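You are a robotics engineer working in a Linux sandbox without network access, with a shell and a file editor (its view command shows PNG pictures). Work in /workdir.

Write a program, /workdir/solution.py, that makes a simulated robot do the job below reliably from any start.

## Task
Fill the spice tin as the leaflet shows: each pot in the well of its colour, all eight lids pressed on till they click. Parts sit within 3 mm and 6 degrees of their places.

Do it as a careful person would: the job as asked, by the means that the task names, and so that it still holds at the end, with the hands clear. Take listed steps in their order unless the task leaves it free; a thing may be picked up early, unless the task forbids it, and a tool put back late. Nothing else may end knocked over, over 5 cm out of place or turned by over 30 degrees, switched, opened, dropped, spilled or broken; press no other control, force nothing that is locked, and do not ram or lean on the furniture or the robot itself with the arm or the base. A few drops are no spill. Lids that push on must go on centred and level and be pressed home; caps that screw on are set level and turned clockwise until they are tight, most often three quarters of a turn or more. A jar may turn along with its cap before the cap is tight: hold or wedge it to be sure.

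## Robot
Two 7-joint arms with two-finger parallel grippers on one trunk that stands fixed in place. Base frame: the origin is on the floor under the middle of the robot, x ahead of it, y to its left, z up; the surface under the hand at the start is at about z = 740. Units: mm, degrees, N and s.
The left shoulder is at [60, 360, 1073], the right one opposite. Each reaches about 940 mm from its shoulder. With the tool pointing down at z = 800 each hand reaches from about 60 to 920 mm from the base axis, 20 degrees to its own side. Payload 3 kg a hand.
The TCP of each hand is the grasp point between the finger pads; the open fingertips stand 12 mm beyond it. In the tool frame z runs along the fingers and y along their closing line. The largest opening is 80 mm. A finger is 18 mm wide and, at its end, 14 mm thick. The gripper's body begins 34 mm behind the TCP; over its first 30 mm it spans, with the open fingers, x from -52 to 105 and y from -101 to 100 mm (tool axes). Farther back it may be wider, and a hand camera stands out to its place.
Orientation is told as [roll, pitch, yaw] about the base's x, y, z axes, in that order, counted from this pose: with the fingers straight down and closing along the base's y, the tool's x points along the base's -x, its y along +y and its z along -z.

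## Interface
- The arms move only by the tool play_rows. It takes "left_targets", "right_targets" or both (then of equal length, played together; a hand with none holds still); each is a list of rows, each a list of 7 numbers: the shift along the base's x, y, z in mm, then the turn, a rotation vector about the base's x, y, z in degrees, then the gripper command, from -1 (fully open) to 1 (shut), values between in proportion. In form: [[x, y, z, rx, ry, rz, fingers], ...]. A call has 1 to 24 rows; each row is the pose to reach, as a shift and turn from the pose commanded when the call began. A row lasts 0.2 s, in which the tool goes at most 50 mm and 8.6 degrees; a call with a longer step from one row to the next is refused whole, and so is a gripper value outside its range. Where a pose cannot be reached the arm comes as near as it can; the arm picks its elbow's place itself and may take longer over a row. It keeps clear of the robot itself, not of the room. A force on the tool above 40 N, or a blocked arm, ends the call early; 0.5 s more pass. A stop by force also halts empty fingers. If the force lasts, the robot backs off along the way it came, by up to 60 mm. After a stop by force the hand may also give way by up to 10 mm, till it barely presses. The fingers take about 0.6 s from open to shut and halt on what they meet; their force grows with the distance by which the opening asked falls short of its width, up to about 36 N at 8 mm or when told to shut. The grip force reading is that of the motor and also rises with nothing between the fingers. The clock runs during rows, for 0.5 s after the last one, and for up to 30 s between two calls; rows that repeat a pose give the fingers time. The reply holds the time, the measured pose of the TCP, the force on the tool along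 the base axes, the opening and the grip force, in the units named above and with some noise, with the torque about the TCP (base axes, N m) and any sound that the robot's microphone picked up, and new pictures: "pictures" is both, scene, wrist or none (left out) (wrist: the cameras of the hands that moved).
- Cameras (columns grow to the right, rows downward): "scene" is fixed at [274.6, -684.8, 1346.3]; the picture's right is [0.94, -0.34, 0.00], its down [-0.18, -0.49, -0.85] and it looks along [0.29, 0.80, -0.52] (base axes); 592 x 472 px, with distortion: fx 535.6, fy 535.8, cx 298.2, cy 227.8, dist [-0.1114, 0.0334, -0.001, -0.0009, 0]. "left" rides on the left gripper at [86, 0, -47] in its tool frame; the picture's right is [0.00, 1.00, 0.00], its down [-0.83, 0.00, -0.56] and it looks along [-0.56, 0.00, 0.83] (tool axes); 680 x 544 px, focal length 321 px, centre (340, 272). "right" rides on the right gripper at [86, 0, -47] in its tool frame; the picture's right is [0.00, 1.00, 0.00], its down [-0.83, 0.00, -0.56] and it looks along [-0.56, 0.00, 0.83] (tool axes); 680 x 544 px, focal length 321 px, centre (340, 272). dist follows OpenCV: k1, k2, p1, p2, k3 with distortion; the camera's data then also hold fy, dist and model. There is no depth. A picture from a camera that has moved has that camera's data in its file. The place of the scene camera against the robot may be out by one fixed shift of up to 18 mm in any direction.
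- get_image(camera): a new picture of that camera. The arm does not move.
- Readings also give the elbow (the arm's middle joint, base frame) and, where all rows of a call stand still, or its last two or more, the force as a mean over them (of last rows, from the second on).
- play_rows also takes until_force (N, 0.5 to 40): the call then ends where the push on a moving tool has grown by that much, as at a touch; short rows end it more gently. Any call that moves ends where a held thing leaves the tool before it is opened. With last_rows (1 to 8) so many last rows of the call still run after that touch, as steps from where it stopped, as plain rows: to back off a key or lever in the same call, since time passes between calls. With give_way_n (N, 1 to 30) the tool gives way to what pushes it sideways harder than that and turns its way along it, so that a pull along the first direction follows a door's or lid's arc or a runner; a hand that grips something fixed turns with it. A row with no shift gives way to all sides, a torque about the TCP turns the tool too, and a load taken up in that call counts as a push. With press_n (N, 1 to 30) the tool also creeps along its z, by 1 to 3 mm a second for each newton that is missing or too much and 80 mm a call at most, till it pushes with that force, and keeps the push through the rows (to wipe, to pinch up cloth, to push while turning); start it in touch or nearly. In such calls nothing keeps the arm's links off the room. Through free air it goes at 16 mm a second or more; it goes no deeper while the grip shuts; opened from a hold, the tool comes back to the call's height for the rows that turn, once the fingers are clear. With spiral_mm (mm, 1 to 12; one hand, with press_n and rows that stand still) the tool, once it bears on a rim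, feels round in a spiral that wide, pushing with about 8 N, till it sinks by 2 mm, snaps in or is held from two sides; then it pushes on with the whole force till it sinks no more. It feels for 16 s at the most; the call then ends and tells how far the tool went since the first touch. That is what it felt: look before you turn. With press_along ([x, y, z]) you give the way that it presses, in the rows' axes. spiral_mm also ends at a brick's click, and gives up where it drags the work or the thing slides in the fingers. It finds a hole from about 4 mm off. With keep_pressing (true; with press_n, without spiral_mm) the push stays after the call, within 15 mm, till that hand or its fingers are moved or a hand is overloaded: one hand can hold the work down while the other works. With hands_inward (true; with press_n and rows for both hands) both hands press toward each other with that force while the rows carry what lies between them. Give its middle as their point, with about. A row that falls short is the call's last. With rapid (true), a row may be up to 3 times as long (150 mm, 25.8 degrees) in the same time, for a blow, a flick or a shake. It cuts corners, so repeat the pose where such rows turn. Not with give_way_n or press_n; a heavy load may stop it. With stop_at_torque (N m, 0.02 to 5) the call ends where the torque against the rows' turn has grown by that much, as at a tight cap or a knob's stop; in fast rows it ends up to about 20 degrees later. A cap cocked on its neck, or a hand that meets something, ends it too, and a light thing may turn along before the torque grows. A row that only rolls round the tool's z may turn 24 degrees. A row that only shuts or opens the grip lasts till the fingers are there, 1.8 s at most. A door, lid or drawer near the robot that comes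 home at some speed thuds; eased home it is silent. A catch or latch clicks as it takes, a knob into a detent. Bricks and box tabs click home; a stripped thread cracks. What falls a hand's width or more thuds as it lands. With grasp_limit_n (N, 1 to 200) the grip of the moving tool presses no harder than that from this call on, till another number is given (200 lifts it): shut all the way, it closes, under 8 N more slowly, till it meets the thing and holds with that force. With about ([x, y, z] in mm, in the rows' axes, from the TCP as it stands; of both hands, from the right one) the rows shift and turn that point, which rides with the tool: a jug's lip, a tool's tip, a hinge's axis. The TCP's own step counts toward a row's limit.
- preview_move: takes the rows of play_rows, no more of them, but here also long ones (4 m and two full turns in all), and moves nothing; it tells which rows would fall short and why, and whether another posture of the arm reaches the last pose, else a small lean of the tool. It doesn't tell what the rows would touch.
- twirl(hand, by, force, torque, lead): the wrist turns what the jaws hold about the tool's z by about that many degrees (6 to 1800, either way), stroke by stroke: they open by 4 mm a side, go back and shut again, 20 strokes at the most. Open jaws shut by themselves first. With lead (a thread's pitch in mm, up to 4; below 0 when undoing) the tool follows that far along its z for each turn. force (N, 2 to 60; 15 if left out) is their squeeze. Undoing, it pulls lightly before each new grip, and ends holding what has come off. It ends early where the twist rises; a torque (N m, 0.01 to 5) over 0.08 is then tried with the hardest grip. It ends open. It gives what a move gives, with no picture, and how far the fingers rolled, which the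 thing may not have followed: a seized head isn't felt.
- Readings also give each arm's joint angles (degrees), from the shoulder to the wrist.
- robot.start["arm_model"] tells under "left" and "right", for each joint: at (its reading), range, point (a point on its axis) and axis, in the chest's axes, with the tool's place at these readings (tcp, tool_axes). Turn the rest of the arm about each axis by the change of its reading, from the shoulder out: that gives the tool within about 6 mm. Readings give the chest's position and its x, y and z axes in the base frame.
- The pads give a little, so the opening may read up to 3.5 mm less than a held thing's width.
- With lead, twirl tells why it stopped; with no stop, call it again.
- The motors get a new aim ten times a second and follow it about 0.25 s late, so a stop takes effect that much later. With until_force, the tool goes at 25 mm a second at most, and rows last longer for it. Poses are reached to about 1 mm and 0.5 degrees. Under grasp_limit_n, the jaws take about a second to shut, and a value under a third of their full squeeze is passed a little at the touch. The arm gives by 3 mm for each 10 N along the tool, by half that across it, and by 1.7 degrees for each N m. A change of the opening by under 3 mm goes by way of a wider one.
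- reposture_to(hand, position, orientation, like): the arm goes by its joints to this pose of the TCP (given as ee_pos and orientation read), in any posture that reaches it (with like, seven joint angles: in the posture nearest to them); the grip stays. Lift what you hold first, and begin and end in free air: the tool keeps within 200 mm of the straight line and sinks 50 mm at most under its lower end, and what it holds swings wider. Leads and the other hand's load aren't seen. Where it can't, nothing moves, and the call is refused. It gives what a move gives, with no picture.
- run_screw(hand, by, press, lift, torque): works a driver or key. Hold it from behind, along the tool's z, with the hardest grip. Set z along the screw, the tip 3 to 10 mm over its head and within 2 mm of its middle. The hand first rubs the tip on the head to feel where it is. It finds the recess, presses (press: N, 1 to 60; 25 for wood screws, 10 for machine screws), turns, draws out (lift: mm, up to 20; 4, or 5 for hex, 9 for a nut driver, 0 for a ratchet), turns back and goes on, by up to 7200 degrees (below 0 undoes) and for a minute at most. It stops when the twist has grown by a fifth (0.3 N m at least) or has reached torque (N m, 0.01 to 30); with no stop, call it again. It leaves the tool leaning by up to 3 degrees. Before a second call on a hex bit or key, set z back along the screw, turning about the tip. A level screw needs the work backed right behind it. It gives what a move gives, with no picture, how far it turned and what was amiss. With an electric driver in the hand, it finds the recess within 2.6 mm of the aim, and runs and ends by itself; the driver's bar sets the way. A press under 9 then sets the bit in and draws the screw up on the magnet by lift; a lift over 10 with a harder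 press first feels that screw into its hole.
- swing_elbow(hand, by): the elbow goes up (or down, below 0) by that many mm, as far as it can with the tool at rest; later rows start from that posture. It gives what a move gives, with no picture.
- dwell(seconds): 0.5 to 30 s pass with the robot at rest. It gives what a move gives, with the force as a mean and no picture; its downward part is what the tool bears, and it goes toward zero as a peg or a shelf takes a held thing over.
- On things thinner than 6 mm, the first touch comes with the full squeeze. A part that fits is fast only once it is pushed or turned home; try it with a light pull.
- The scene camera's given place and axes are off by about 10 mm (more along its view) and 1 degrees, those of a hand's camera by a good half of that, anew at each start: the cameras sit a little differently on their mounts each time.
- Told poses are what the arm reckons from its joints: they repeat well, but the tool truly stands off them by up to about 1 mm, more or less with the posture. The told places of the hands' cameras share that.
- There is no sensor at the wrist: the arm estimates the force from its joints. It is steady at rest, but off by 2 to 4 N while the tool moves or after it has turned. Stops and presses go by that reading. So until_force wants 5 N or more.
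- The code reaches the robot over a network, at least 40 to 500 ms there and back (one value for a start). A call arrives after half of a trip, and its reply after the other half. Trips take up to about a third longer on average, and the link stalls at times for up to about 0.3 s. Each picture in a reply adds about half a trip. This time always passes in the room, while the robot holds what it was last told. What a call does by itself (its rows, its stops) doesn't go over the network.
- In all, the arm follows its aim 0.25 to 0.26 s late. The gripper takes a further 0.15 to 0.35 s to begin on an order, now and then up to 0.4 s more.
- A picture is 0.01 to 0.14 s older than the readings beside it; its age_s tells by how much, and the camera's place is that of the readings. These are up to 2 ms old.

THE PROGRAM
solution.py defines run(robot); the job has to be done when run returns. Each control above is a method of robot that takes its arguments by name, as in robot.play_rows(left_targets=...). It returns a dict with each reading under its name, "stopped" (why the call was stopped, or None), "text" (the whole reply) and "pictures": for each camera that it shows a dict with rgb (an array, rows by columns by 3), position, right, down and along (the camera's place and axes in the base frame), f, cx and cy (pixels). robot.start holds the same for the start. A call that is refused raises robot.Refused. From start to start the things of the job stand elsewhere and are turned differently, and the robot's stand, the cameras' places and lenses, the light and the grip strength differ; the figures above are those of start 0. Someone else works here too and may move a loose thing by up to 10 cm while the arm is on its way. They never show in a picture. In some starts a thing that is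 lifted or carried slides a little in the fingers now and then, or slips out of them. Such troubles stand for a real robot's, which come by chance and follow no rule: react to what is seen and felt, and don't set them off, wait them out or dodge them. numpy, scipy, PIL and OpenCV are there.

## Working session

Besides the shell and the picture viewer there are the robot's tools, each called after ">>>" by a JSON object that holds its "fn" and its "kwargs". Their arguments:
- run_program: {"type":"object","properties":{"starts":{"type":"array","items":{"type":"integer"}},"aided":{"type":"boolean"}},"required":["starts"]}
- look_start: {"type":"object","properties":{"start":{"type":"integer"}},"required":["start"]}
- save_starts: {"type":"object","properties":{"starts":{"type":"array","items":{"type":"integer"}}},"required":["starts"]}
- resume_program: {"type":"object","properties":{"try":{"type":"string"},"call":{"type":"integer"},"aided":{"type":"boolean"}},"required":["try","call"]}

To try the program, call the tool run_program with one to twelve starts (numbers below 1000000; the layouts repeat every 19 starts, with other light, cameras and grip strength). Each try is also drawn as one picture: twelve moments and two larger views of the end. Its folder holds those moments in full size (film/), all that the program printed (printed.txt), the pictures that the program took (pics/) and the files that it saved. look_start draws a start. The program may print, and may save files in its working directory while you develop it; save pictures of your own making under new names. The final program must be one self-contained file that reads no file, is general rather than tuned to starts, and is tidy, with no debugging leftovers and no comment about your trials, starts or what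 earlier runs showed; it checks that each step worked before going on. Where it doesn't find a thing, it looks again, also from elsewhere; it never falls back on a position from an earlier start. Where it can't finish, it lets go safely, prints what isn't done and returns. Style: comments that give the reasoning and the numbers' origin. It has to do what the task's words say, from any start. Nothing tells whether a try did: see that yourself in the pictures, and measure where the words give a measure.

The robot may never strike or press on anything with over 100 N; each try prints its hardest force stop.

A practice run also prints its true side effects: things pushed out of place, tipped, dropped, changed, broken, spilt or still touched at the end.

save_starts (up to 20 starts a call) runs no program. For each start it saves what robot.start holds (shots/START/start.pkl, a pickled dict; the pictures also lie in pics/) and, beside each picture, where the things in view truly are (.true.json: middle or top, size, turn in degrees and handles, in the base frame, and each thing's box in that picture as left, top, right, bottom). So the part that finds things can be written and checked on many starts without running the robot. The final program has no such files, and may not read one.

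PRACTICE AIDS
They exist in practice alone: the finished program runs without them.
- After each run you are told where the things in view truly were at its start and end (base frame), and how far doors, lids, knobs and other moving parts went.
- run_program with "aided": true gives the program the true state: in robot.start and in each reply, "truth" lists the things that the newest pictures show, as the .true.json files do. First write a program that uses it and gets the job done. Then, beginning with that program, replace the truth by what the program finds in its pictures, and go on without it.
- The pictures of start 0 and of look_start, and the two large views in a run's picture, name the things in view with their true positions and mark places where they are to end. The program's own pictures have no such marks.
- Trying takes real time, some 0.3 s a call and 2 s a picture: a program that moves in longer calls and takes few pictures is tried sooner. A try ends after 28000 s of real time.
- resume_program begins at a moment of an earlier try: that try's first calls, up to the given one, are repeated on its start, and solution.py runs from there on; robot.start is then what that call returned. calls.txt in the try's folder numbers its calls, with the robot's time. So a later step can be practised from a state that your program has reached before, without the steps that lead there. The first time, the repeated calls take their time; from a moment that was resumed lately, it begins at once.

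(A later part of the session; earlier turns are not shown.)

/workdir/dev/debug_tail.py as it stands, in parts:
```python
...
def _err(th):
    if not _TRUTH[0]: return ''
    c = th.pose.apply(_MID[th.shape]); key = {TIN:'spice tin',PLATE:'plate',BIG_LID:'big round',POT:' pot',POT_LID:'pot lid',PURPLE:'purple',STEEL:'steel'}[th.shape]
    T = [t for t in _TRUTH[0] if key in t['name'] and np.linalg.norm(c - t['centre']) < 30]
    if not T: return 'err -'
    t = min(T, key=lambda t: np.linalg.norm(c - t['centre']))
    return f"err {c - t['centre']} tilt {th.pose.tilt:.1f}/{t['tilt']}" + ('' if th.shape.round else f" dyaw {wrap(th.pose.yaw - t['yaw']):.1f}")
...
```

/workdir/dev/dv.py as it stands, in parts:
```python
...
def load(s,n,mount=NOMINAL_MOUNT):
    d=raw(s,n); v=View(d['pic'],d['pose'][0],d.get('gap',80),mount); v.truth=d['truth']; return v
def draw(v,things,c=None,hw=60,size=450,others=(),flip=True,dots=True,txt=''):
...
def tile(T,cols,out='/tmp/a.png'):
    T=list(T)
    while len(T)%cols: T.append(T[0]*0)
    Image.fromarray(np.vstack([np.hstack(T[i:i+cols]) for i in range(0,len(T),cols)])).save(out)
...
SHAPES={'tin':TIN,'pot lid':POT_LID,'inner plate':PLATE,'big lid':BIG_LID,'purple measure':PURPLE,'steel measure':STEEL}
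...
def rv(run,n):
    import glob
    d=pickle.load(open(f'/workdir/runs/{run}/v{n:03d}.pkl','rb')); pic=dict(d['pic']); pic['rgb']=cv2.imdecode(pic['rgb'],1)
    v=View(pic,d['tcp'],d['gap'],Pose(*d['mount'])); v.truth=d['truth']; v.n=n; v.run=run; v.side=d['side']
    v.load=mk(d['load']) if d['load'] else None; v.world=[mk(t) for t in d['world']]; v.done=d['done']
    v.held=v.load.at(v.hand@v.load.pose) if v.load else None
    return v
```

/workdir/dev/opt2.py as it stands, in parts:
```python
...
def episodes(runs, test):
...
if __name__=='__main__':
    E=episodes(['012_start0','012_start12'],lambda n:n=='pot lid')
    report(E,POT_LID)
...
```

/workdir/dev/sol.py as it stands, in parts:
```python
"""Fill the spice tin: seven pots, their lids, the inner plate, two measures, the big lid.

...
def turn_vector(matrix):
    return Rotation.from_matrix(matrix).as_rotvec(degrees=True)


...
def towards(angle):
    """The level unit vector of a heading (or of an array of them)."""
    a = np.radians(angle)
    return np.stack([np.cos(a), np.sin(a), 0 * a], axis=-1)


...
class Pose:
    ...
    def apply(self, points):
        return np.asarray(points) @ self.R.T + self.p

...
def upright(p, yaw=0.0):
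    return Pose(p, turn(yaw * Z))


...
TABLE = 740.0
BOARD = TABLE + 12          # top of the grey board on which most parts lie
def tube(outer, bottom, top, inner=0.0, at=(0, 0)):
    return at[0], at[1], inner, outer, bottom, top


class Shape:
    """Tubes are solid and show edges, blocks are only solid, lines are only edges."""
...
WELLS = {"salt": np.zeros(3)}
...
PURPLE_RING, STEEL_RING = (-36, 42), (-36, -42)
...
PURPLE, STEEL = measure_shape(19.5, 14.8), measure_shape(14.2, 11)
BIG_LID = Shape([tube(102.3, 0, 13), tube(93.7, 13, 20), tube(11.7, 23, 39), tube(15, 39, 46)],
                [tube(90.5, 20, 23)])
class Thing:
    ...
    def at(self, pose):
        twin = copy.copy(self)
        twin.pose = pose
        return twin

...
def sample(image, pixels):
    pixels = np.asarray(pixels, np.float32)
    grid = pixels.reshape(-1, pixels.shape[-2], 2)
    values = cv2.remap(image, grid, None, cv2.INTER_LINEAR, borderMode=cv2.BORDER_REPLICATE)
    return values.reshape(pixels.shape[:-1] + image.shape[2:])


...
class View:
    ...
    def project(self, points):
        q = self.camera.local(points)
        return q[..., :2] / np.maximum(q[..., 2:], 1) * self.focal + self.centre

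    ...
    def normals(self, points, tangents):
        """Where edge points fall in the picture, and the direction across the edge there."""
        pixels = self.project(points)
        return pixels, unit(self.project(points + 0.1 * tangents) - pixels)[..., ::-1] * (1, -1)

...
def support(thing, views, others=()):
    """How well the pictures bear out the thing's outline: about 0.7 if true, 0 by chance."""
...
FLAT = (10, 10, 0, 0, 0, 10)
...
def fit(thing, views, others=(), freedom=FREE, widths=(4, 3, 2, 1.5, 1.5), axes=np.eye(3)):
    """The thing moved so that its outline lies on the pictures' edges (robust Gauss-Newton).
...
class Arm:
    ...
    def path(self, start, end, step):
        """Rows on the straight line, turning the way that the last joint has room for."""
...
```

```bash
cd /workdir; for r in runs/015*; do echo == $r; grep -E "!!|END|SLIDE|Error" $r/log.txt | cut -c1-200 | head -14; done
```

```text
== runs/015_start39
[62] !! FIND [] ()
[205] !! SETBACK in recheck it is not where it was
[205] !! RECOVER chilli pot [ 517.8 -104.7  821.2] y27.8 t5.3 68.0 []
[217] !! FIND [] (array([ 517.8, -104.7,  821.2]),)
[217] !! RECOVER chilli pot [657.6 139.5 942.6] y14.6 t0.2 79.6 []
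[228] !! FIND [] (array([657.6, 139.5, 942.6]),)
[228] !! RECOVER chilli pot [656.6 140.3 942. ] y15.0 t0.2 79.6 []
[239] !! FIND [] (array([656.6, 140.3, 942. ]),)
[239] !! RECOVER chilli pot [656.6 139.7 943. ] y14.3 t0.4 79.6 []
[250] !! FIND [] (array([656.6, 139.7, 943. ]),)
[250] !! RECOVER chilli pot [656.7 139.9 943. ] y14.7 t0.1 79.6 []
[262] !! FIND [] (array([656.7, 139.9, 943. ]),)
[269] END ['chilli pot', 'curry leaf pot', 'dal pot', 'cumin pot', "salt pot's lid", "chilli pot's lid", "turmeric pot's lid", "mustard pot's lid", "curry leaf pot's lid", "dal pot's lid", "cumin pot'
== runs/015_start43
[82] !! FIND [] ()
[169] !! SETBACK in play it slipped out of the fingers
[169] !! RECOVER mustard pot [490.1 100.  877.5] y-26.7 t4.1 0.0 ['stopped in row 9 (left hand): the held thing left the tool; the commanded pose is now the measured one']
[183] !! FIND ['mustard pot'] (array([490.1, 100. , 877.5]),)
[216] !! SETBACK in recheck it is not where it was
[216] !! RECOVER mustard pot [443.7  92.2 809.1] y-36.1 t5.0 67.9 []
[227] !! FIND ['mustard pot'] (array([443.7,  92.2, 809.1]),)
[339] !! SETBACK in play a move was refused (row 1 steps farther than a row can; nothing moved)
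[339] !! RECOVER curry leaf pot [ 435.4 -315.7  868.3] y-60.0 t0.4 48.7 []
[342] !! SETBACK in play a move was refused (row 1 steps farther than a row can; nothing moved)
[342] !! RECOVER curry leaf pot [ 435.4 -315.7  868.3] y-60.0 t0.4 48.7 []
[345] !! SETBACK in play a move was refused (row 1 steps farther than a row can; nothing moved)
[345] !! RECOVER curry leaf pot [ 435.4 -315.7  868.3] y-60.0 t0.4 48.7 []
[348] !! SETBACK in play a move was refused (row 1 steps farther than a row can; nothing moved)
== runs/015_start46
[83] !! FIND [] ()
[113] !! SETBACK in recheck it is not where it was
[113] !! RECOVER salt pot [482.5 217.1 809.2] y52.3 t0.1 67.9 []
[124] !! FIND [] (array([482.5, 217.1, 809.2]),)
[124] !! RECOVER salt pot [695.6 -41.1 940.6] y61.6 t0.3 80.0 []
[137] !! FIND [] (array([695.6, -41.1, 940.6]),)
[137] !! RECOVER salt pot [695.4 -42.  941.5] y61.6 t0.2 80.0 []
[150] !! FIND [] (array([695.4, -42. , 941.5]),)
[150] !! RECOVER salt pot [695.6 -41.7 941.6] y61.9 t0.1 80.0 []
[163] !! FIND [] (array([695.6, -41.7, 941.6]),)
[163] !! RECOVER salt pot [695.8 -42.1 941.4] y62.0 t0.0 80.0 []
[177] !! FIND [] (array([695.8, -42.1, 941.4]),)
[186] END ['salt pot', 'chilli pot', 'turmeric pot', 'mustard pot', 'curry leaf pot', 'dal pot', 'cumin pot', "salt pot's lid", "chilli pot's lid", "turmeric pot's lid", "mustard pot's lid", "curry le
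== runs/015_start48
[95] !! FIND [] ()
[358] !! SETBACK in play it slipped out of the fingers
[358] !! RECOVER chilli pot [676.   72.8 878. ] y-69.1 t4.7 0.0 ['stopped in row 12 (left hand): the held thing left the tool; the commanded pose is now the measured one']
[370] !! FIND [] (array([676. ,  72.8, 878. ]),)
[370] !! RECOVER chilli pot [755.9 235.3 941.9] y25.1 t0.4 80.0 []
[383] !! FIND [] (array([755.9, 235.3, 941.9]),)
[383] !! RECOVER chilli pot [756.9 234.8 941.8] y24.8 t0.2 80.0 []
[397] !! FIND [] (array([756.9, 234.8, 941.8]),)
[397] !! RECOVER chilli pot [756.2 235.1 942.9] y24.9 t0.1 80.0 []
[410] !! FIND [] (array([756.2, 235.1, 942.9]),)
[410] !! RECOVER chilli pot [756.3 234.6 943.1] y24.6 t0.1 80.0 []
[423] !! FIND [] (array([756.3, 234.6, 943.1]),)
[434] END ['chilli pot', 'dal pot', 'cumin pot', "salt pot's lid", "chilli pot's lid", "turmeric pot's lid", "mustard pot's lid", "curry leaf pot's lid", "dal pot's lid", "cumin pot's lid", 'inner pla
== runs/015_start49
[73] !! FIND [] ()
[793] !! RECOVER purple measure [826.7 128.8 912.8] y-90.0 t10.0 80.0 []
[803] !! FIND [] (array([826.7, 128.8, 912.8]),)
[841] !! RECOVER steel measure [743.  163.6 911.4] y53.3 t0.7 79.7 []
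[854] !! FIND [] (array([743. , 163.6, 911.4]),)
[887] !! SETBACK in play it slipped out of the fingers
[887] !! RECOVER big lid [ 700.  -174.6  831.6] y15.9 t0.3 0.0 ['stopped in row 13 (right hand): the held thing left the tool; the commanded pose is now the measured one']
[903] !! FIND ['big lid'] (array([ 700. , -174.6,  831.6]),)
[985] END [] cpu 95 pics 138
== runs/015_start51
[68] !! FIND [] ()
[609] !! SETBACK in play it slipped out of the fingers
[609] !! RECOVER inner plate [721.1 408.9 866.4] y33.3 t0.4 0.0 ['stopped in row 9 (left hand): the held thing left the tool; the commanded pose is now the measured one']
[621] !! FIND ['inner plate'] (array([721.1, 408.9, 866.4]),)
[676] SLIDE [-95.   0.   0.]
[766] !! RECOVER purple measure [734.2  71.1 913.2] y89.7 t10.9 79.9 []
[777] !! FIND [] (array([734.2,  71.1, 913.2]),)
[849] SLIDE [93.2 -0.3 -0. ]
[933] END [] cpu 105 pics 141
```

```bash
cd /workdir && grep -B8 -m1 "refused" runs/015_start43/log.txt | cut -c1-330; echo; grep -h sits runs/015*/log.txt | cut -c1-170 | awk '{$1="";print}' | grep -v "pot's lid" | head -70
```

```text
[315]   tin [56] True 0.74 [685.7  79.7 751.4] y-90.0 t0.0 err [ 0.7 -0.3 -0.6] tilt 0.0/0 dyaw 0.0
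[315]   sits turmeric pot [56] flat [-0.4  0.8  0. ] 0.76 free [-0.1  0.8 -0.3] tilt 0.7 0.71 err [ 0.7 -0.5 -0.6] tilt 0.0/0
[315] PLAN curry leaf pot [ 435.3 -317.   740. ] y0.0 t0.0 cost 3.9 left lean 0 w 50.0 
[326]   recheck [57] None 0.70 [ 435.3 -316.1  740. ] y0.0 t0.0 err [ 0.3 -0.1  0. ] tilt 0.0/0
[330]   recheck [58] None 0.58 [ 434.4 -314.7  740. ] y0.0 t0.0 err [-0.6  1.3  0. ] tilt 0.0/0
[330]   recheck [58, 57] None 0.66 [ 435.3 -315.9  740. ] y0.0 t0.0 err [0.3 0.1 0. ] tilt 0.0/0
[336]   picked [ -0.   -0.2 -37.1] [ 0.1 -0.3] 48.7 [ 33  79  55  56 -60  68  20]
[338]     play l {} left [ 83.5 152.8   8.6] F [-0.1, -2.2, -2.0] gap 48.7 ['left hand out of reach, approached as far as the arm can: row 5 (row 5: the arm would meet the other arm; shor']
[339] !! SETBACK in play a move was refused (row 1 steps farther than a row can; nothing moved)

 sits salt pot [25] flat [-1.1 0. 0. ] 0.65 free [-0.7 -0.2 -0.5] tilt 1.4 0.65 err [ 0.5 -0.9 -0.3] tilt 1.4/0
 sits turmeric pot [30] flat [0.2 0.6 0. ] 0.72 free [ 0.3 0.6 -0.3] tilt 0.5 0.68 err [-0.3 -0.6 0.3] tilt 0.0/0
 sits mustard pot [35] flat [-0.6 0.4 0. ] 0.62 free [-0.9 0.2 0.3] tilt 0.8 0.58 err [ 0. -0.4 0. ] tilt 0.0/0
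 sits chilli pot [38, 39] flat [-0.1 1.2 0. ] 0.12 free [-6.7 5.5 -3.5] tilt 19.4 0.48 err -
 sits chilli pot [41, 40] flat [0.2 0.9 0. ] 0.12 free [-5.6 4.2 -5.6] tilt 13.8 0.50 err -
 sits chilli pot [42, 43] flat [-0.3 1.1 0. ] 0.12 free [-6.9 5.8 -3.9] tilt 16.7 0.52 err -
 sits chilli pot [44, 45] flat [-0.1 0.9 0. ] 0.13 free [-6.4 5.5 -3. ] tilt 18.1 0.50 err -
 sits chilli pot [47, 46] flat [-0. 1. 0.] 0.13 free [-7.8 6.9 -2.5] tilt 17.5 0.51 err -
 sits salt pot [25] flat [-0.6 -0.5 0. ] 0.74 free [-0.3 -0.6 -0.5] tilt 0.5 0.71 err [ 0.2 0.2 -0.2] tilt 0.0/0
 sits mustard pot [28, 29] flat [-0.5 -0.2 0. ] 0.09 free [-11.4 4.2 -1.3] tilt 15.7 0.40 None
 sits mustard pot [40, 41] flat [0.1 0.1 0. ] 0.10 free [-11.8 4.6 -0.4] tilt 14.5 0.39 None
 sits mustard pot [51] flat [-0.3 -0.7 0. ] 0.58 free [ 0.3 -0.5 -0.7] tilt 2.9 0.53 err [ 0.7 0.1 -0.3] tilt 0.0/0
 sits turmeric pot [56] flat [-0.4 0.8 0. ] 0.76 free [-0.1 0.8 -0.3] tilt 0.7 0.71 err [ 0.7 -0.5 -0.6] tilt 0.0/0
 sits salt pot [25, 26] flat [-1.6 -0.9 0. ] 0.22 free [-3. -5.3 -3.1] tilt 20.0 0.59 err -
 sits salt pot [27, 28] flat [-1.2 -0.1 0. ] 0.24 free [-3.6 -5.3 -3.2] tilt 16.7 0.56 err -
 sits salt pot [29, 30] flat [-1.4 -0.2 0. ] 0.23 free [-2.8 -5.3 -3.3] tilt 20.3 0.57 err -
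 sits salt pot [31, 32] flat [-1.8 -0.6 0. ] 0.24 free [-4.4 -3.9 -5.1] tilt 9.7 0.57 err -
 sits salt pot [33, 34] flat [-1.2 -0. 0. ] 0.25 free [-6.7 -5.7 -1.7] tilt 16.1 0.55 err -
 sits salt pot [27] flat [ 0.2 -0.1 0. ] 0.76 free [ 0.6 -0. -0.4] tilt 0.9 0.70 err [-0.2 -0.3 0.4] tilt 0.0/0
 sits mustard pot [32] flat [-0.8 -0.7 0. ] 0.65 free [-0.8 -0.7 -0. ] tilt 0.6 0.59 err [0.1 0.1 0.4] tilt 0.0/0
 sits turmeric pot [38] flat [ 0. -0.7 0. ] 0.73 free [ 1. -1.1 -1.3] tilt 0.9 0.70 err [0.3 0.3 0.4] tilt 0.0/0
 sits curry leaf pot [46] flat [ 0.6 -0.2 0. ] 0.70 free [ 0.6 -1.2 -1.3] tilt 0.4 0.65 err [ 0.1 -0.3 0.1] tilt 0.0/0
 sits chilli pot [50, 49] flat [0.4 0.4 0. ] 0.14 free [-7.5 4.8 -2.7] tilt 19.7 0.51 err -
 sits chilli pot [52, 51] flat [0.4 0.4 0. ] 0.14 free [-7.5 4.5 -1.8] tilt 20.0 0.49 err -
 sits chilli pot [53, 54] flat [0.5 0.3 0. ] 0.13 free [-7.8 4.8 -1.5] tilt 19.4 0.50 err -
 sits chilli pot [55, 56] flat [0.2 0.7 0. ] 0.14 free [-6.9 2.6 -4.1] tilt 11.6 0.49 err -
 sits chilli pot [57, 58] flat [0.4 0.4 0. ] 0.15 free [-7.9 4.5 -1.6] tilt 19.6 0.50 err -
 sits salt pot [26] flat [0.1 0.4 0. ] 0.74 free [ 0.6 0.3 -0.4] tilt 0.6 0.68 err [-1.5 -0.7 0.5] tilt 0.0/0
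 sits mustard pot [31] flat [-0.1 0. 0. ] 0.68 free [ 0.2 0.1 -0.3] tilt 0.6 0.65 err [-1. -0.8 0.5] tilt 0.0/0
 sits turmeric pot [36] flat [-0.3 0.4 0. ] 0.77 free [ 0.2 0.1 -0.7] tilt 0.2 0.73 err [-0.3 -0.5 0.5] tilt 0.0/0
 sits curry leaf pot [44] flat [0.3 0.8 0. ] 0.68 free [ 0.4 -0.4 -1.4] tilt 0.1 0.66 err [-0.5 -0.2 0.4] tilt 0.0/0
 sits chilli pot [49] flat [0.2 0.3 0. ] 0.67 free [ 0.2 -0.1 -0.5] tilt 0.6 0.67 err [-0.5 -0.6 0.3] tilt 0.0/0
 sits dal pot [54] flat [-0.5 -0.2 0. ] 0.71 free [-0.7 -0.3 0.2] tilt 2.9 0.65 err [-0.7 -0.2 0.3] tilt 0.0/0
 sits cumin pot [59] flat [-0.2 -0.4 0. ] 0.67 free [ 0.5 -0. 0.9] tilt 2.5 0.62 err [-0.9 -0.2 0. ] tilt 0.0/0
 sits inner plate [103] flat [ 0. -0.5 0. ] 0.75 free [-0. -0.4 -0.4] tilt 0.4 0.69 err [-0.8 -0.6 0.5] tilt 0.0/0 dyaw -0.6
 sits purple measure [111] flat [0.1 0.2 0. ] 0.76 free [-0.6 3.4 4.4] tilt 1.9 0.77 err [-0.1 1.6 4.5] tilt 1.9/0 dyaw 0.1
 sits purple measure [113, 112] flat [-0.7 1.4 0. ] 0.86 free [-0.9 1.2 0.4] tilt 2.2 0.83 err [-0.6 -1. 1.4] tilt 0.0/0 dyaw -0.4
 sits steel measure [119] flat [-0. -0.9 0. ] 0.65 free [-0.1 -0.2 -1.1] tilt 9.0 0.67 err [-2.3 0.5 3. ] tilt 9.0/0 dyaw -1.9
 sits steel measure [120, 121] flat [-0.1 -0.9 0. ] 0.77 free [ 0.3 -0.8 -0.4] tilt 9.8 0.73 err [-1.3 -0.4 0.8] tilt 0.0/0 dyaw -0.7
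 sits big lid [125, 126] flat [0.7 0. 0. ] 0.27 free [ 4.6 -1.2 -0.1] tilt 4.6 0.33 None
 sits big lid [138] flat [-0.1 -0. 0. ] 0.65 free [-0.2 -0. 0.8] tilt 0.4 0.68 err -
 sits salt pot [27] flat [-0.7 0.5 0. ] 0.76 free [-0.3 0.4 -0.5] tilt 1.4 0.71 err [-1. -0.7 -1.1] tilt 0.0/0
 sits turmeric pot [32] flat [-0.9 -0.1 0. ] 0.75 free [-0.4 -0.3 -0.6] tilt 0.8 0.72 err [-1.1 -0.5 -1. ] tilt 0.0/0
 sits mustard pot [37] flat [-0.5 -0.6 0. ] 0.72 free [-0.2 -0.4 -0.3] tilt 0.4 0.66 err [-0.4 -1.2 -1.2] tilt 0.0/0
 sits chilli pot [42] flat [-0.7 -0.7 0. ] 0.73 free [-0.7 -1. -0.3] tilt 0.9 0.73 err [-1.1 -1.2 -1.1] tilt 0.9/0
 sits curry leaf pot [47] flat [-0.2 0.9 0. ] 0.66 free [-0.5 0.7 -0.2] tilt 2.2 0.64 err [-0.5 -0.3 -1.3] tilt 0.0/0
 sits cumin pot [52] flat [-0.9 0.1 0. ] 0.55 free [-0.6 0.1 -0.2] tilt 1.9 0.52 err [-0.4 -0.2 -0.4] tilt 0.0/0
 sits dal pot [57] flat [-0.3 -0. 0. ] 0.68 free [-0.8 1. 1.6] tilt 7.9 0.64 err [-1. -1.3 -1.3] tilt 0.0/0
 sits inner plate [97, 98] flat [-1.2 0.6 0. ] 0.19 free [-3.1 2.7 5.2] tilt 5.1 0.21 None
 sits inner plate [110] flat [-0.5 0.8 0. ] 0.73 free [-0.7 0.8 0.1] tilt 0.3 0.65 err [-0.6 -0.4 -1.1] tilt 0.0/0 dyaw -0.0
 sits purple measure [119] flat [-0.3 3.4 0. ] 0.77 free [-0. -1.6 4.4] tilt 3.0 0.74 err [ 0.2 -0.1 0.3] tilt 0.0/0 dyaw 0.2
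 sits purple measure [120, 121] flat [0. 4. 0.] 0.89 free [ 0.2 4.1 -0.1] tilt 1.7 0.83 err [ 0.4 1.1 -0. ] tilt 0.0/0 dyaw -0.1
 sits purple measure [126] flat [ 0.1 -0.7 0. ] 0.82 free [0.5 0.3 5.3] tilt 3.1 0.81 err [ 0. -0.4 -0.2] tilt 0.0/0 dyaw 0.5
 sits steel measure [131] flat [-0. 0.5 0. ] 0.78 free [0.2 4.1 5.9] tilt 2.8 0.75 err [-0.1 -0.6 -0.2] tilt 0.0/0 dyaw -0.3
 sits big lid [141] flat [0.4 0.4 0. ] 0.51 free [-1.1 0.9 1.9] tilt 0.2 0.69 err -
```

```bash
cd /workdir/dev && cat > rzm.py <<'EOF'
from dv import *
import glob,os
def allviews(pat,test=lambda d:True):
    for f in sorted(glob.glob(f'/workdir/runs/{pat}/v*.pkl')):
        d=pickle.load(open(f,'rb'))
        if d['world'] and test(d): yield rv(f.split('/')[-2],int(f[-7:-4]))
def emap(obs,P,Tn,shape2):
    M=np.zeros(len(P)); C=M+1e-3
    for pose,vs in obs:
        for v in vs:
            W=pose.apply(P); ok=sample(v.free,v.project(W))>0
            px,nr=v.normals(W,np.broadcast_to(Tn,P.shape)@pose.R.T)
            g=lambda s:np.linalg.norm(sample(v.image,px+nr*(s+.5))-sample(v.image,px+nr*(s-.5)),axis=-1)
            a,b,c=g(-.7),g(0),g(.7)
            M+=(((b>a)&(b>c))*b**2/(b**2+9)*ok).sum(1); C+=ok.sum(1)
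    return (M/C).reshape(shape2)
def show(M,rs,zs,txt=''):
    im=cv2.applyColorMap(np.uint8(np.clip((M-M.min())/(M.max()-M.min()),0,1)*255),cv2.COLORMAP_TURBO)[::-1,:,::-1]
    W,H=400,460; im=cv2.resize(im,(W,H),interpolation=cv2.INTER_CUBIC); dr=rs[1]-rs[0]; dz=zs[1]-zs[0]
    for r in range(int(rs[0])+1,int(rs[-1])+1,1+int(np.ptp(rs)>16)): x=int((r-rs[0]+dr/2)/(rs[-1]-rs[0]+dr)*W); cv2.line(im,(x,0),(x,H),(0,0,0)); cv2.putText(im,str(r),(x,H-8),0,.4,(255,255,255))
    for z in range(int(zs[0])+1,int(zs[-1])+1,1+int(np.ptp(zs)>16)): y=H-int((z-zs[0]+dz/2)/(zs[-1]-zs[0]+dz)*H); cv2.line(im,(0,y),(W,y),(0,0,0)); cv2.putText(im,str(z),(2,y),0,.4,(255,255,255))
    cv2.putText(im,txt,(30,16),0,.55,(255,255,255))
    pk=np.argwhere((M==cv2.dilate(M,np.ones((9,9))))); pk=sorted(pk,key=lambda p:-M[tuple(p)])[:5]
    print(txt,[(round(rs[j],1),round(zs[i],1),round(M[i,j],2)) for i,j in pk])
    return im
def ring(obs,r0,r1,z0,z1,at=(0,0),txt=''):
    rs=np.arange(r0,r1,.15); zs=np.arange(z0,z1,.2); ang=np.arange(0,360,6)
    P=(rs[None,:,None,None]*towards(ang)[None,None]+zs[:,None,None,None]*Z).reshape(-1,len(ang),3)+(*at[:2],0)
    return show(emap(obs,P,towards(ang+90),(len(zs),len(rs))),rs,zs,txt)
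def line(obs,along,ts,across,r0,r1,z0,z1,txt=''):
    rs=np.arange(r0,r1,.15); zs=np.arange(z0,z1,.2)
    P=(rs[None,:,None,None]*across+np.outer(ts,along)[None,None]+zs[:,None,None,None]*Z).reshape(-1,len(ts),3)
    return show(emap(obs,P,along,(len(zs),len(rs))),rs,zs,txt)
def observations(V,name,maxd=330):
    G={}
    for v in V:
        for t in v.truth or []:
            key={'tin':'spice tin','big lid':'big round'}.get(name,name)
            if key in t['name'] and t['tilt']<.5 and not v.load and np.linalg.norm(v.camera.p-t['centre'])<maxd and t['centre'][2]<795:
                G.setdefault((v.run,tuple(t['centre']),t['yaw'],v.side),[]).append(v)
    obs=[]; sh=SHAPES[name]; mid={'purple measure':34,'steel measure':37}.get(name,0)
    for (run,c,yaw,side),vs in G.items():
        p=np.array(c)-mid*towards(yaw); p[2]=BOARD if c[2]-sh.height/2>746 else TABLE
        th=fit(Thing('',sh,upright(p,yaw)),vs[:4],freedom=FLAT,widths=(3,2,1.5))
        if support(th,vs[:4])>.45: obs.append((th.pose,vs[:4]))
    print(name,len(obs),sum(len(o[1]) for o in obs)); return obs
EOF
cat > /tmp/t.py <<'EOF'
import sys; sys.path.insert(0,'/workdir/dev')
from rzm import *
V=[v for p in ('012*','015_start49','015_start51') for v in allviews(p,lambda d:not d['load'])]
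print({t['name']:t['size'] for v in V for t in v.truth if t['tilt']==0})
T=[]
for n,r,h in (('purple measure',20,15),('steel measure',14,11)):
    o=observations(V,n)
    T+=[ring(o,r-8,r+4,-2,h+4,txt=n),line(o,X,np.arange(25,55,2),Y,-8,8,h-7,h+5,'handle near'),line(o,X,np.arange(55,82,2),Y,-8,8,h-7,h+5,'handle far'),line(o,Y,np.arange(-3,3.1,.5),X,82,94,h-7,h+5,'end')]
    p,vs=min(o,key=lambda e:min(v.camera.p[2] for v in e[1])); v=min(vs,key=lambda v:v.camera.p[2]); T.append(cv2.resize(draw(v,[Thing('',SHAPES[n],p)],p.apply((30,0,10)),65,460),(400,460)))
o=observations(V,'inner plate')
T+=[ring(o,90,101,-3,8,txt='plate'),ring(o,5,15,0,25,txt='knob'),ring(o,17,27,0,12,PURPLE_RING,'purple ring'),ring(o,11,21,0,12,STEEL_RING,'steel ring'),ring(o,0.5,6,0,20,(38,51.2),'peg')]
o=observations(V,'big lid',400)
T+=[ring(o,84,108,-3,27,txt='big lid'),ring(o,8,20,18,50,txt='knob')]
o=observations([v for v in V if sum(v.done)<2]+[v for v in allviews('015_start[34]*',lambda d:not d['load'] and sum(d['done'])<1)],'tin')
T+=[ring(o,90,104,55,80,txt='tin'),ring(o,22,34,0,18,WELLS['chilli'],txt='well'),ring(o,94,106,-3,8,txt='foot')]
tile(T,5)
EOF
python3 /tmp/t.py | sed 's/np.float64//g' | tr -d '()' | cut -c1-700
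```

```text
/workdir/dev/rzm.py:18: RuntimeWarning: invalid value encountered in divide
  im=cv2.applyColorMap(np.uint8(np.clip((M-M.min())/(M.max()-M.min()),0,1)*255),cv2.COLORMAP_TURBO)[::-1,:,::-1]
/workdir/dev/rzm.py:18: RuntimeWarning: invalid value encountered in cast
  im=cv2.applyColorMap(np.uint8(np.clip((M-M.min())/(M.max()-M.min()),0,1)*255),cv2.COLORMAP_TURBO)[::-1,:,::-1]
```

View /tmp/a.png

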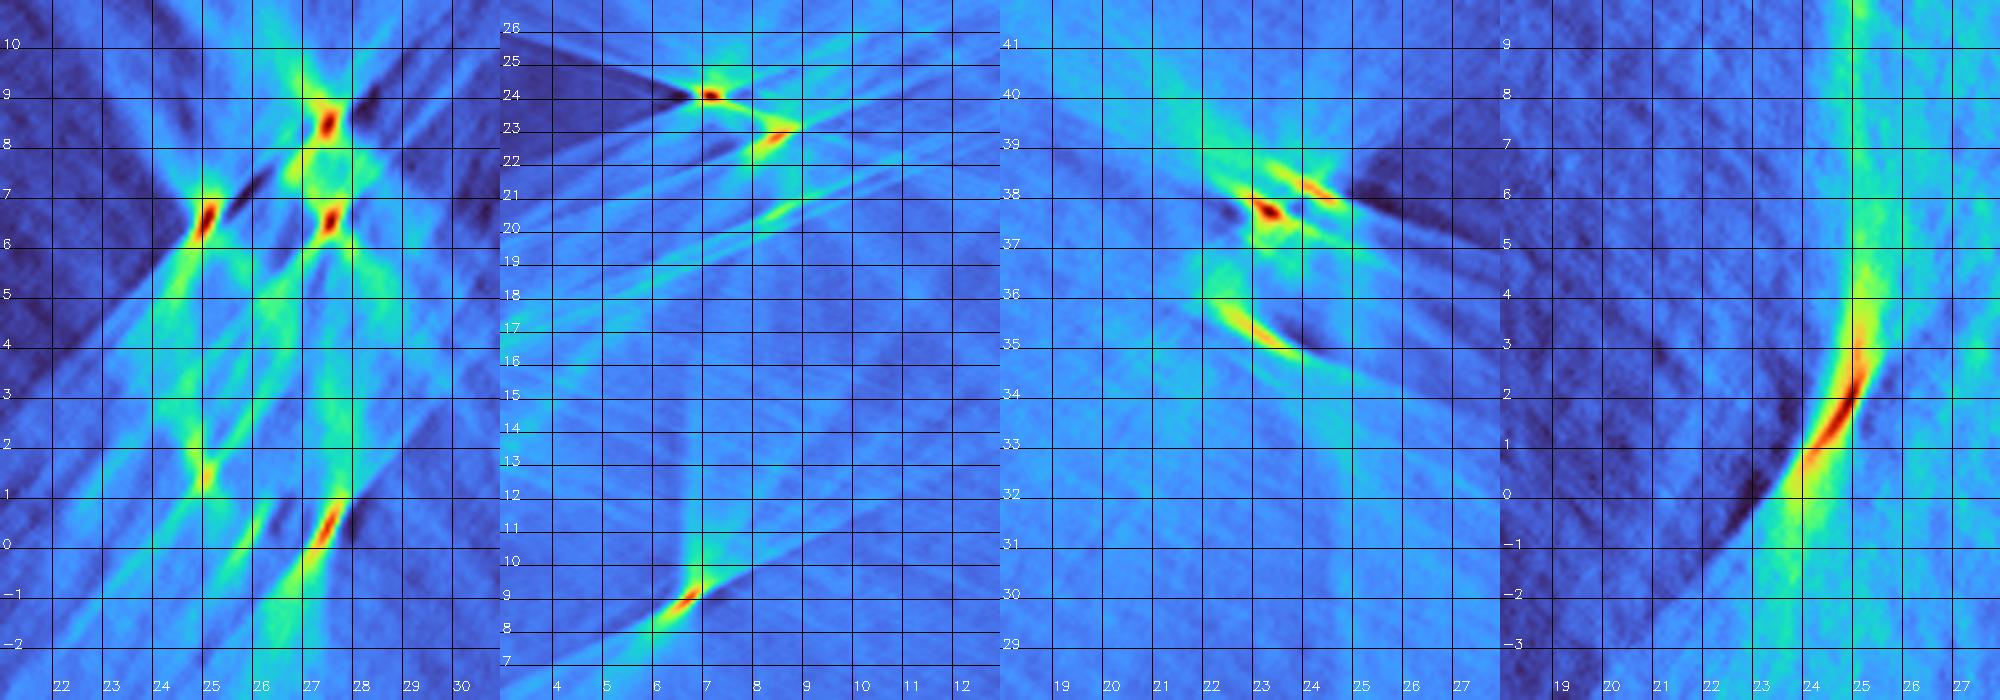

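```bash
cd /workdir/dev && free -g | head -2 && python3 - <<'EOF'
s=open('rzm.py').read()
s=s.replace("if d['world'] and test(d): yield rv(f.split('/')[-2],int(f[-7:-4]))","if d['world'] and test(d): yield NS(run=f.split('/')[-2],n=int(f[-7:-4]),truth=d['truth'],load=d['load'],done=d['done'],side=d['side'],camera=Pose(d['pic']['position']))")
s=s.replace("import glob,os","import glob,os\nfrom types import SimpleNamespace as NS")
s=s.replace("        p=np.array(c)-mid","        if len(obs)>13: break\n        vs=[rv(v.run,v.n) for v in sorted(vs,key=lambda v:np.linalg.norm(v.camera.p-c))[:4]]\n        p=np.array(c)-mid")
s=s.replace("in G.items():","in sorted(G.items(),key=lambda g:min(np.linalg.norm(v.camera.p-g[0][1]) for v in g[1])):")
open('rzm.py','w').write(s)
EOF
python3 /tmp/t.py | sed 's/np.float64//g' | tr -d '()' | cut -c1-700
```

```text
               total        used        free      shared  buff/cache   available
Mem:               3           0           3           0           0           3
{'round spice tin': [200.0, 200.0, 76.0], 'salt pot': [50.0, 50.0, 38.0], 'chilli pot': [50.0, 50.0, 38.0], 'turmeric pot': [50.0, 50.0, 38.0], 'mustard pot': [50.0, 50.0, 38.0], 'curry leaf pot': [50.0, 50.0, 38.0], 'dal pot': [50.0, 50.0, 38.0], 'cumin pot': [50.0, 50.0, 38.0], 'small steel measure': [102.0, 28.0, 11.0], 'purple measure': [108.0, 40.0, 15.0], 'notched inner plate': [192.0, 192.0, 21.0], 'pot lid': [55.0, 55.0, 24.0]}
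purple measure 7 23
purple measure [19.4, 15.0, 0.3, 18.0, 14.8, 0.22, 20.9, 12.8, 0.2, 14.9, 1.6, 0.19, 14.6, -0.2, 0.19]
handle near [5.1, 14.4, 0.47, 5.2, 12.8, 0.41, -5.1, 12.0, 0.33, -5.0, 14.6, 0.32, 4.2, 15.4, 0.3]
handle far [5.1, 15.2, 0.52, -5.3, 13.0, 0.48, -5.0, 14.6, 0.38, 4.8, 18.0, 0.33, 5.4, 8.2, 0.27]
end [87.3, 14.6, 0.39, 86.5, 15.0, 0.38, 85.5, 16.2, 0.35, 92.7, 15.6, 0.33, 92.7, 11.2, 0.29]
steel measure 5 16
steel measure [14.1, 11.2, 0.47, 12.8, 11.2, 0.46, 9.8, 2.2, 0.38, 9.9, -0.0, 0.27, 11.0, -2.0, 0.22]
handle near [5.5, 10.8, 0.53, 5.7, 4.6, 0.52, -5.1, 11.2, 0.47, 5.5, 6.4, 0.44, -5.1, 9.4, 0.43]
handle far [-5.1, 11.2, 0.5, 5.4, 11.0, 0.48, -5.0, 14.0, 0.47, -5.1, 9.8, 0.46, -4.8, 15.8, 0.43]
end [86.8, 11.6, 0.56, 85.9, 12.4, 0.48, 88.0, 10.2, 0.45, 85.2, 12.8, 0.45, 84.0, 13.6, 0.42]
inner plate 5 19
plate [95.6, 4.0, 0.32, 96.5, 1.4, 0.25, 97.7, 0.0, 0.2, 98.6, -0.8, 0.19, 98.7, 1.6, 0.18]
knob [11.0, 20.4, 0.33, 8.6, 3.6, 0.27, 10.9, 18.6, 0.25, 8.2, 0.4, 0.19, 13.7, 16.4, 0.19]
purple ring [20.7, 8.0, 0.31, 23.9, 5.0, 0.29, 23.6, 7.6, 0.28, 19.1, 4.4, 0.27, 19.8, 0.0, 0.25]
steel ring [18.1, 7.6, 0.34, 15.5, 7.6, 0.33, 13.7, 4.0, 0.31, 14.6, 2.8, 0.27, 17.2, 2.6, 0.25]
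peg [2.3, 3.6, 0.3, 1.0, 17.6, 0.27, 2.6, 12.0, 0.25, 2.6, 13.8, 0.25, 1.1, 14.8, 0.23]
big lid 0 0
big lid [84.0, -3.0, 0.0, 84.2, -3.0, 0.0, 84.3, -3.0, 0.0, 84.5, -3.0, 0.0, 84.6, -3.0, 0.0]
knob [8.0, 18.0, 0.0, 8.2, 18.0, 0.0, 8.3, 18.0, 0.0, 8.5, 18.0, 0.0, 8.6, 18.0, 0.0]
tin 9 30
tin [93.2, 62.4, 0.39, 96.8, 76.4, 0.39, 99.0, 76.4, 0.36, 99.8, 75.0, 0.36, 97.1, 61.8, 0.33]
well [29.9, 14.2, 0.46, 27.2, 14.2, 0.46, 25.4, 4.4, 0.36, 29.9, 4.0, 0.29, 28.3, 16.2, 0.26]
foot [97.0, 4.0, 0.31, 98.4, 1.4, 0.22, 99.9, -0.4, 0.21, 97.6, 0.6, 0.2, 94.9, 7.2, 0.2]/workdir/dev/rzm.py:19: RuntimeWarning: invalid value encountered in divide
  im=cv2.applyColorMap(np.uint8(np.clip((M-M.min())/(M.max()-M.min()),0,1)*255),cv2.COLORMAP_TURBO)[::-1,:,::-1]
/workdir/dev/rzm.py:19: RuntimeWarning: invalid value encountered in cast
  im=cv2.applyColorMap(np.uint8(np.clip((M-M.min())/(M.max()-M.min()),0,1)*255),cv2.COLORMAP_TURBO)[::-1,:,::-1]
```

View /tmp/a.png

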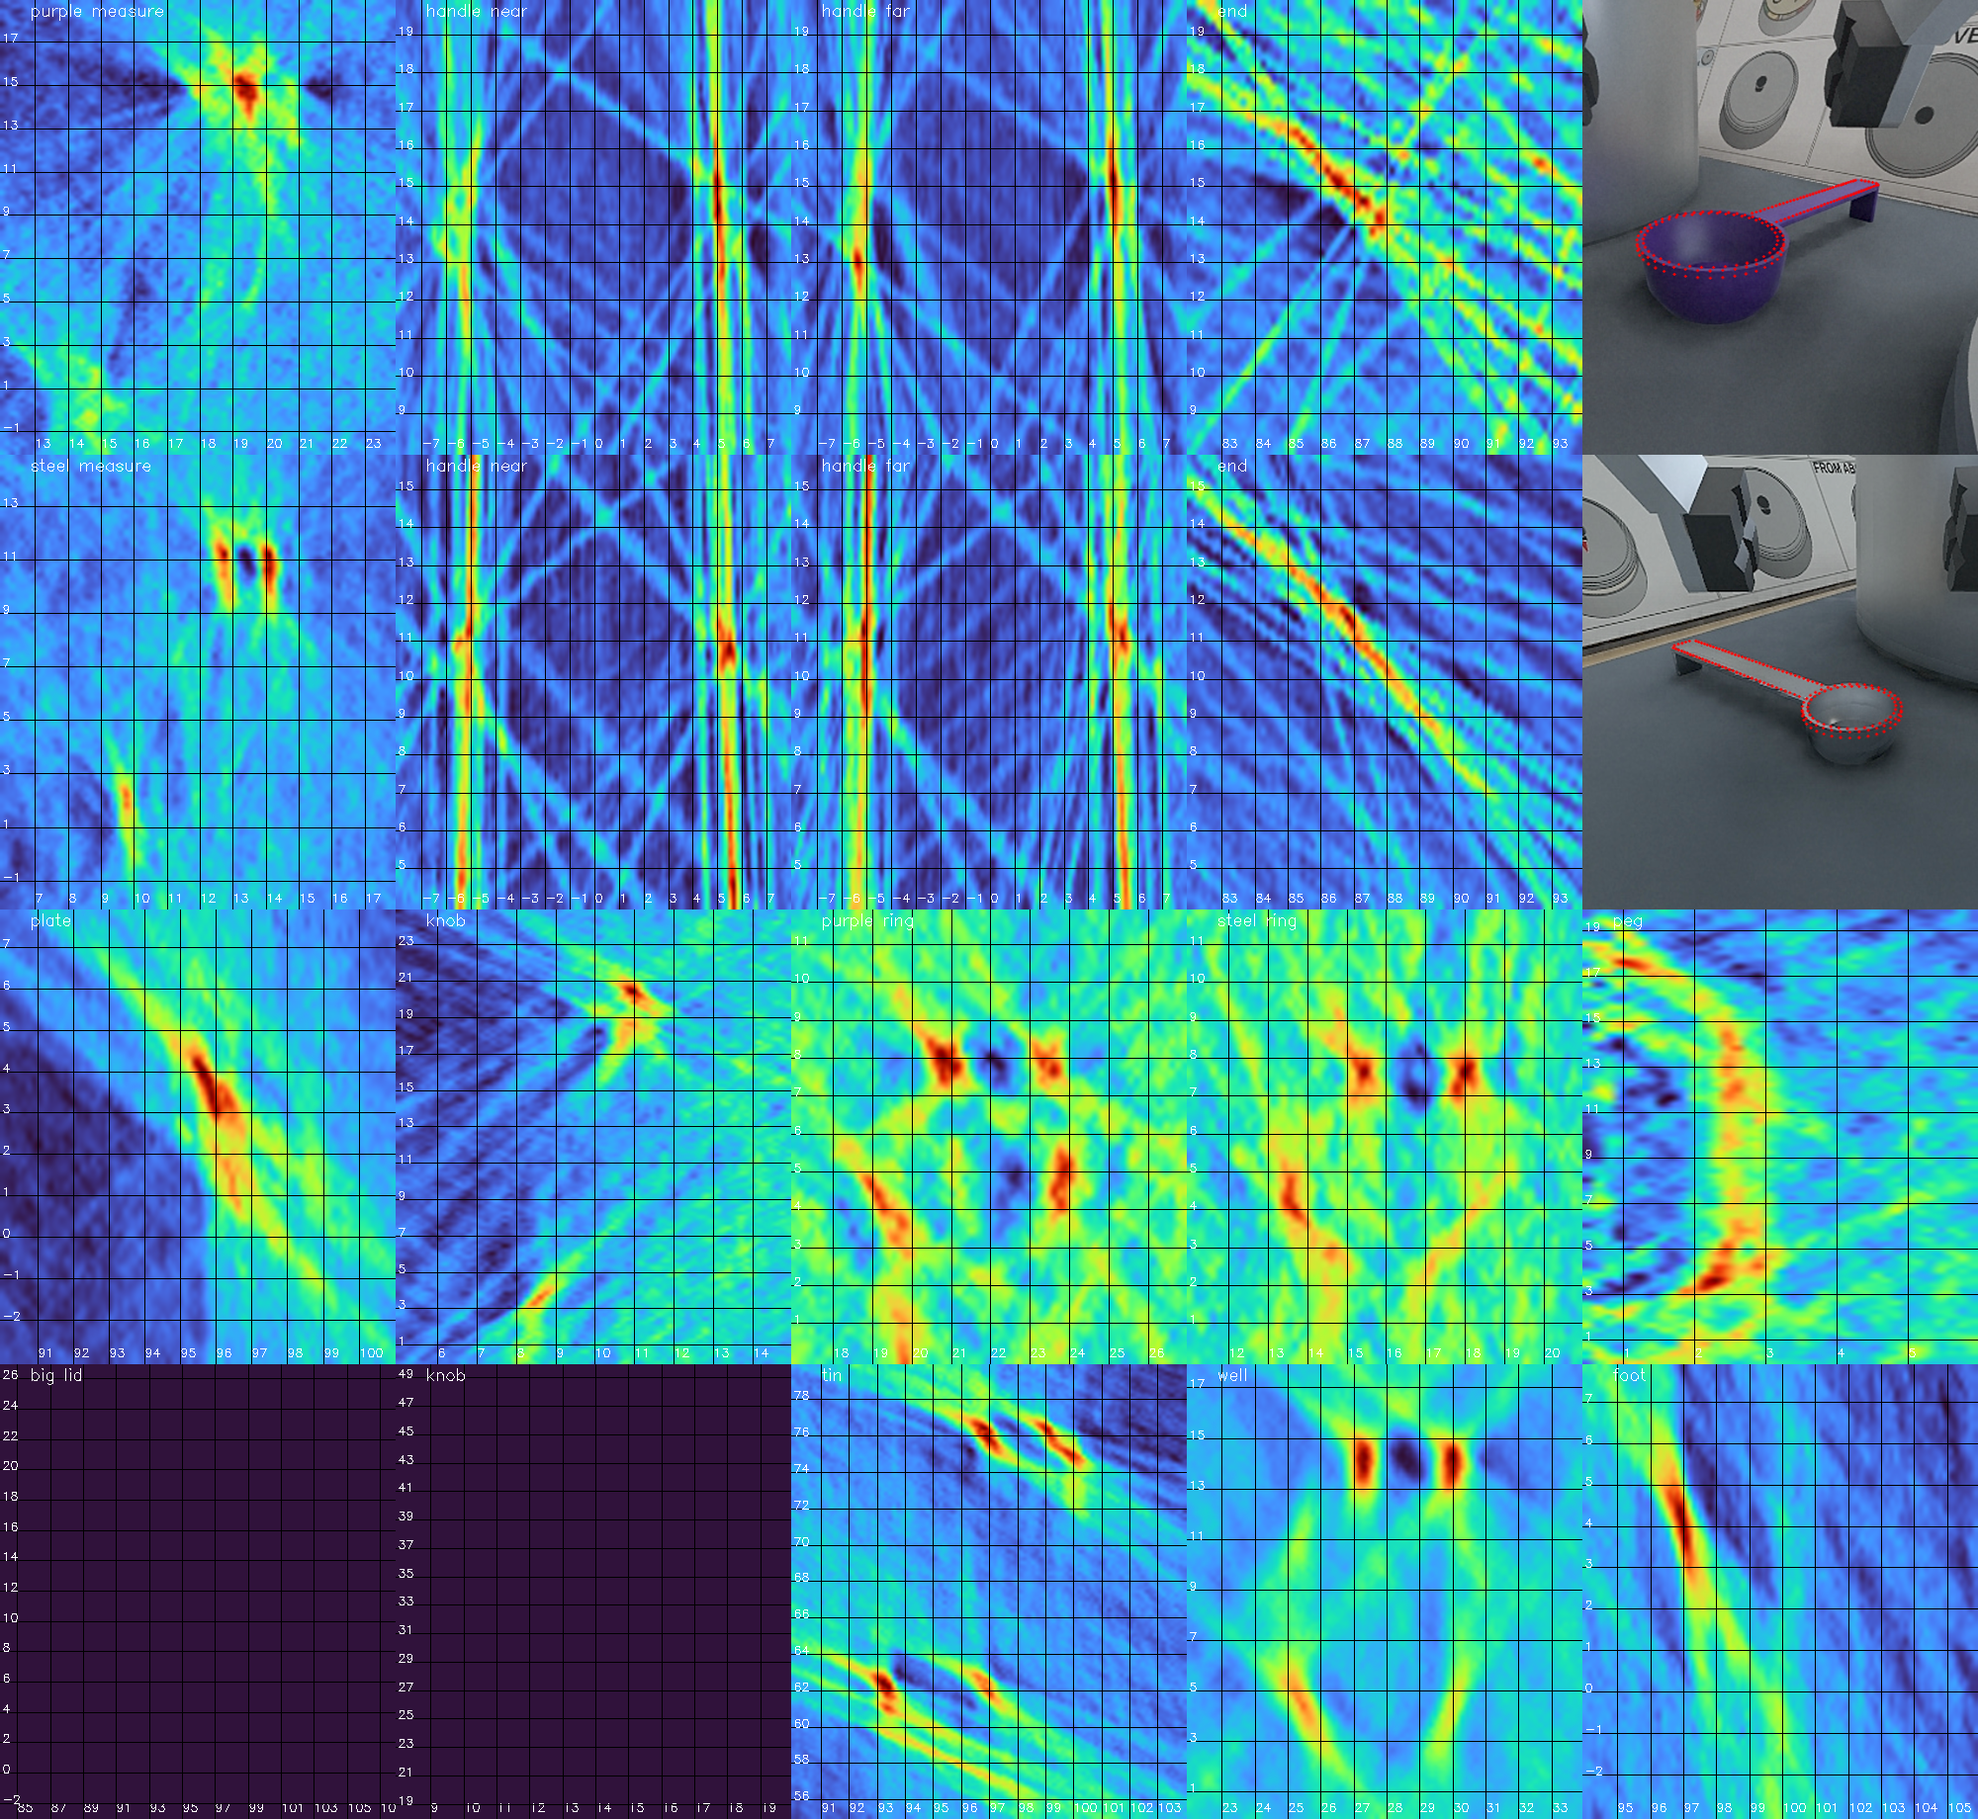

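```bash
cd /workdir/dev && cat > /tmp/t.py <<'EOF'
import sys; sys.path.insert(0,'/workdir/dev')
from opt2 import *
from rzm import ring,show
R=['012_start0','012_start12','015_start49','015_start51']
def ms(r,i,h,d,w=5,e=88,under=0):
    return Shape([tube(r,h-d,h,i)],[tube(5,h-2.5,h,at=(x,0)) for x in np.linspace(r+4,83,13)],
      [((r,y,h),(e,y,h)) for y in (-w,w)]+[((e,-w,h),(e,w,h))]+([((r+2,y,h-under),(e-3,y,h-under)) for y in (-w,w)] if under else []))
def rep(E,sh):
    for e in E:
        v=e[3][0]; h=fit(Thing('',sh,e[4]),[v],(),(3,.3,3,.3,5,3),(8,6,4,3,2,2))
        print('   ',np.r_[e[4].R.T@(h.pose.p-e[4].p),turn_vector(h.pose.R@e[4].R.T)].round(1),round(support(h,[v]),2),round(support(Thing('',sh,e[4]),[v]),2),end='')
    print()
T=[]
for n,V in (('purple measure',[PURPLE,ms(19.6,18.1,14.9,.1,5.1),ms(19.8,18.3,14.9,.1,5.1,88,2)]),('steel measure',[STEEL,ms(14.1,12.8,11.1,.1,5.1),ms(14.1,12.8,11.1,.1,5.1,88,2)])):
    E=episodes(R,lambda k:k==n); print(n)
    for sh in V: rep(E,sh)
    for e in E[:4]: v=e[3][0]; t=Thing('',V[1],e[4]); T.append(draw(v,[t],t.pose.apply((15,0,10)),45,480))
E=episodes(R,lambda k:k=='big lid'); o=[(e[0],e[1]) for e in E]
tile(T+[cv2.resize(x,(480,480)) for x in (ring(o,84,108,-3,27,txt='big lid'),ring(o,8,20,18,50,txt='knob'))]+[draw(E[0][1][0],[Thing('',BIG_LID,E[0][0])],None,45,480),draw(E[0][3][0],[Thing('',BIG_LID,E[0][4])],None,45,480)],4)
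EOF
python3 /tmp/t.py | sed 's/np.float64//g' | tr -d '()' | cut -c1-700
```

```text
Traceback (most recent call last):
  File "/tmp/t.py", line 15, in <module>
    E=episodes(R,lambda k:k==n); print(n)
  File "/workdir/dev/opt2.py", line 11, in episodes
    t=min([t for t in c.world if t.name==c.load.name],key=lambda t:apart(t.pose.p,b.hand.p))
ValueError: min() iterable argument is empty
```

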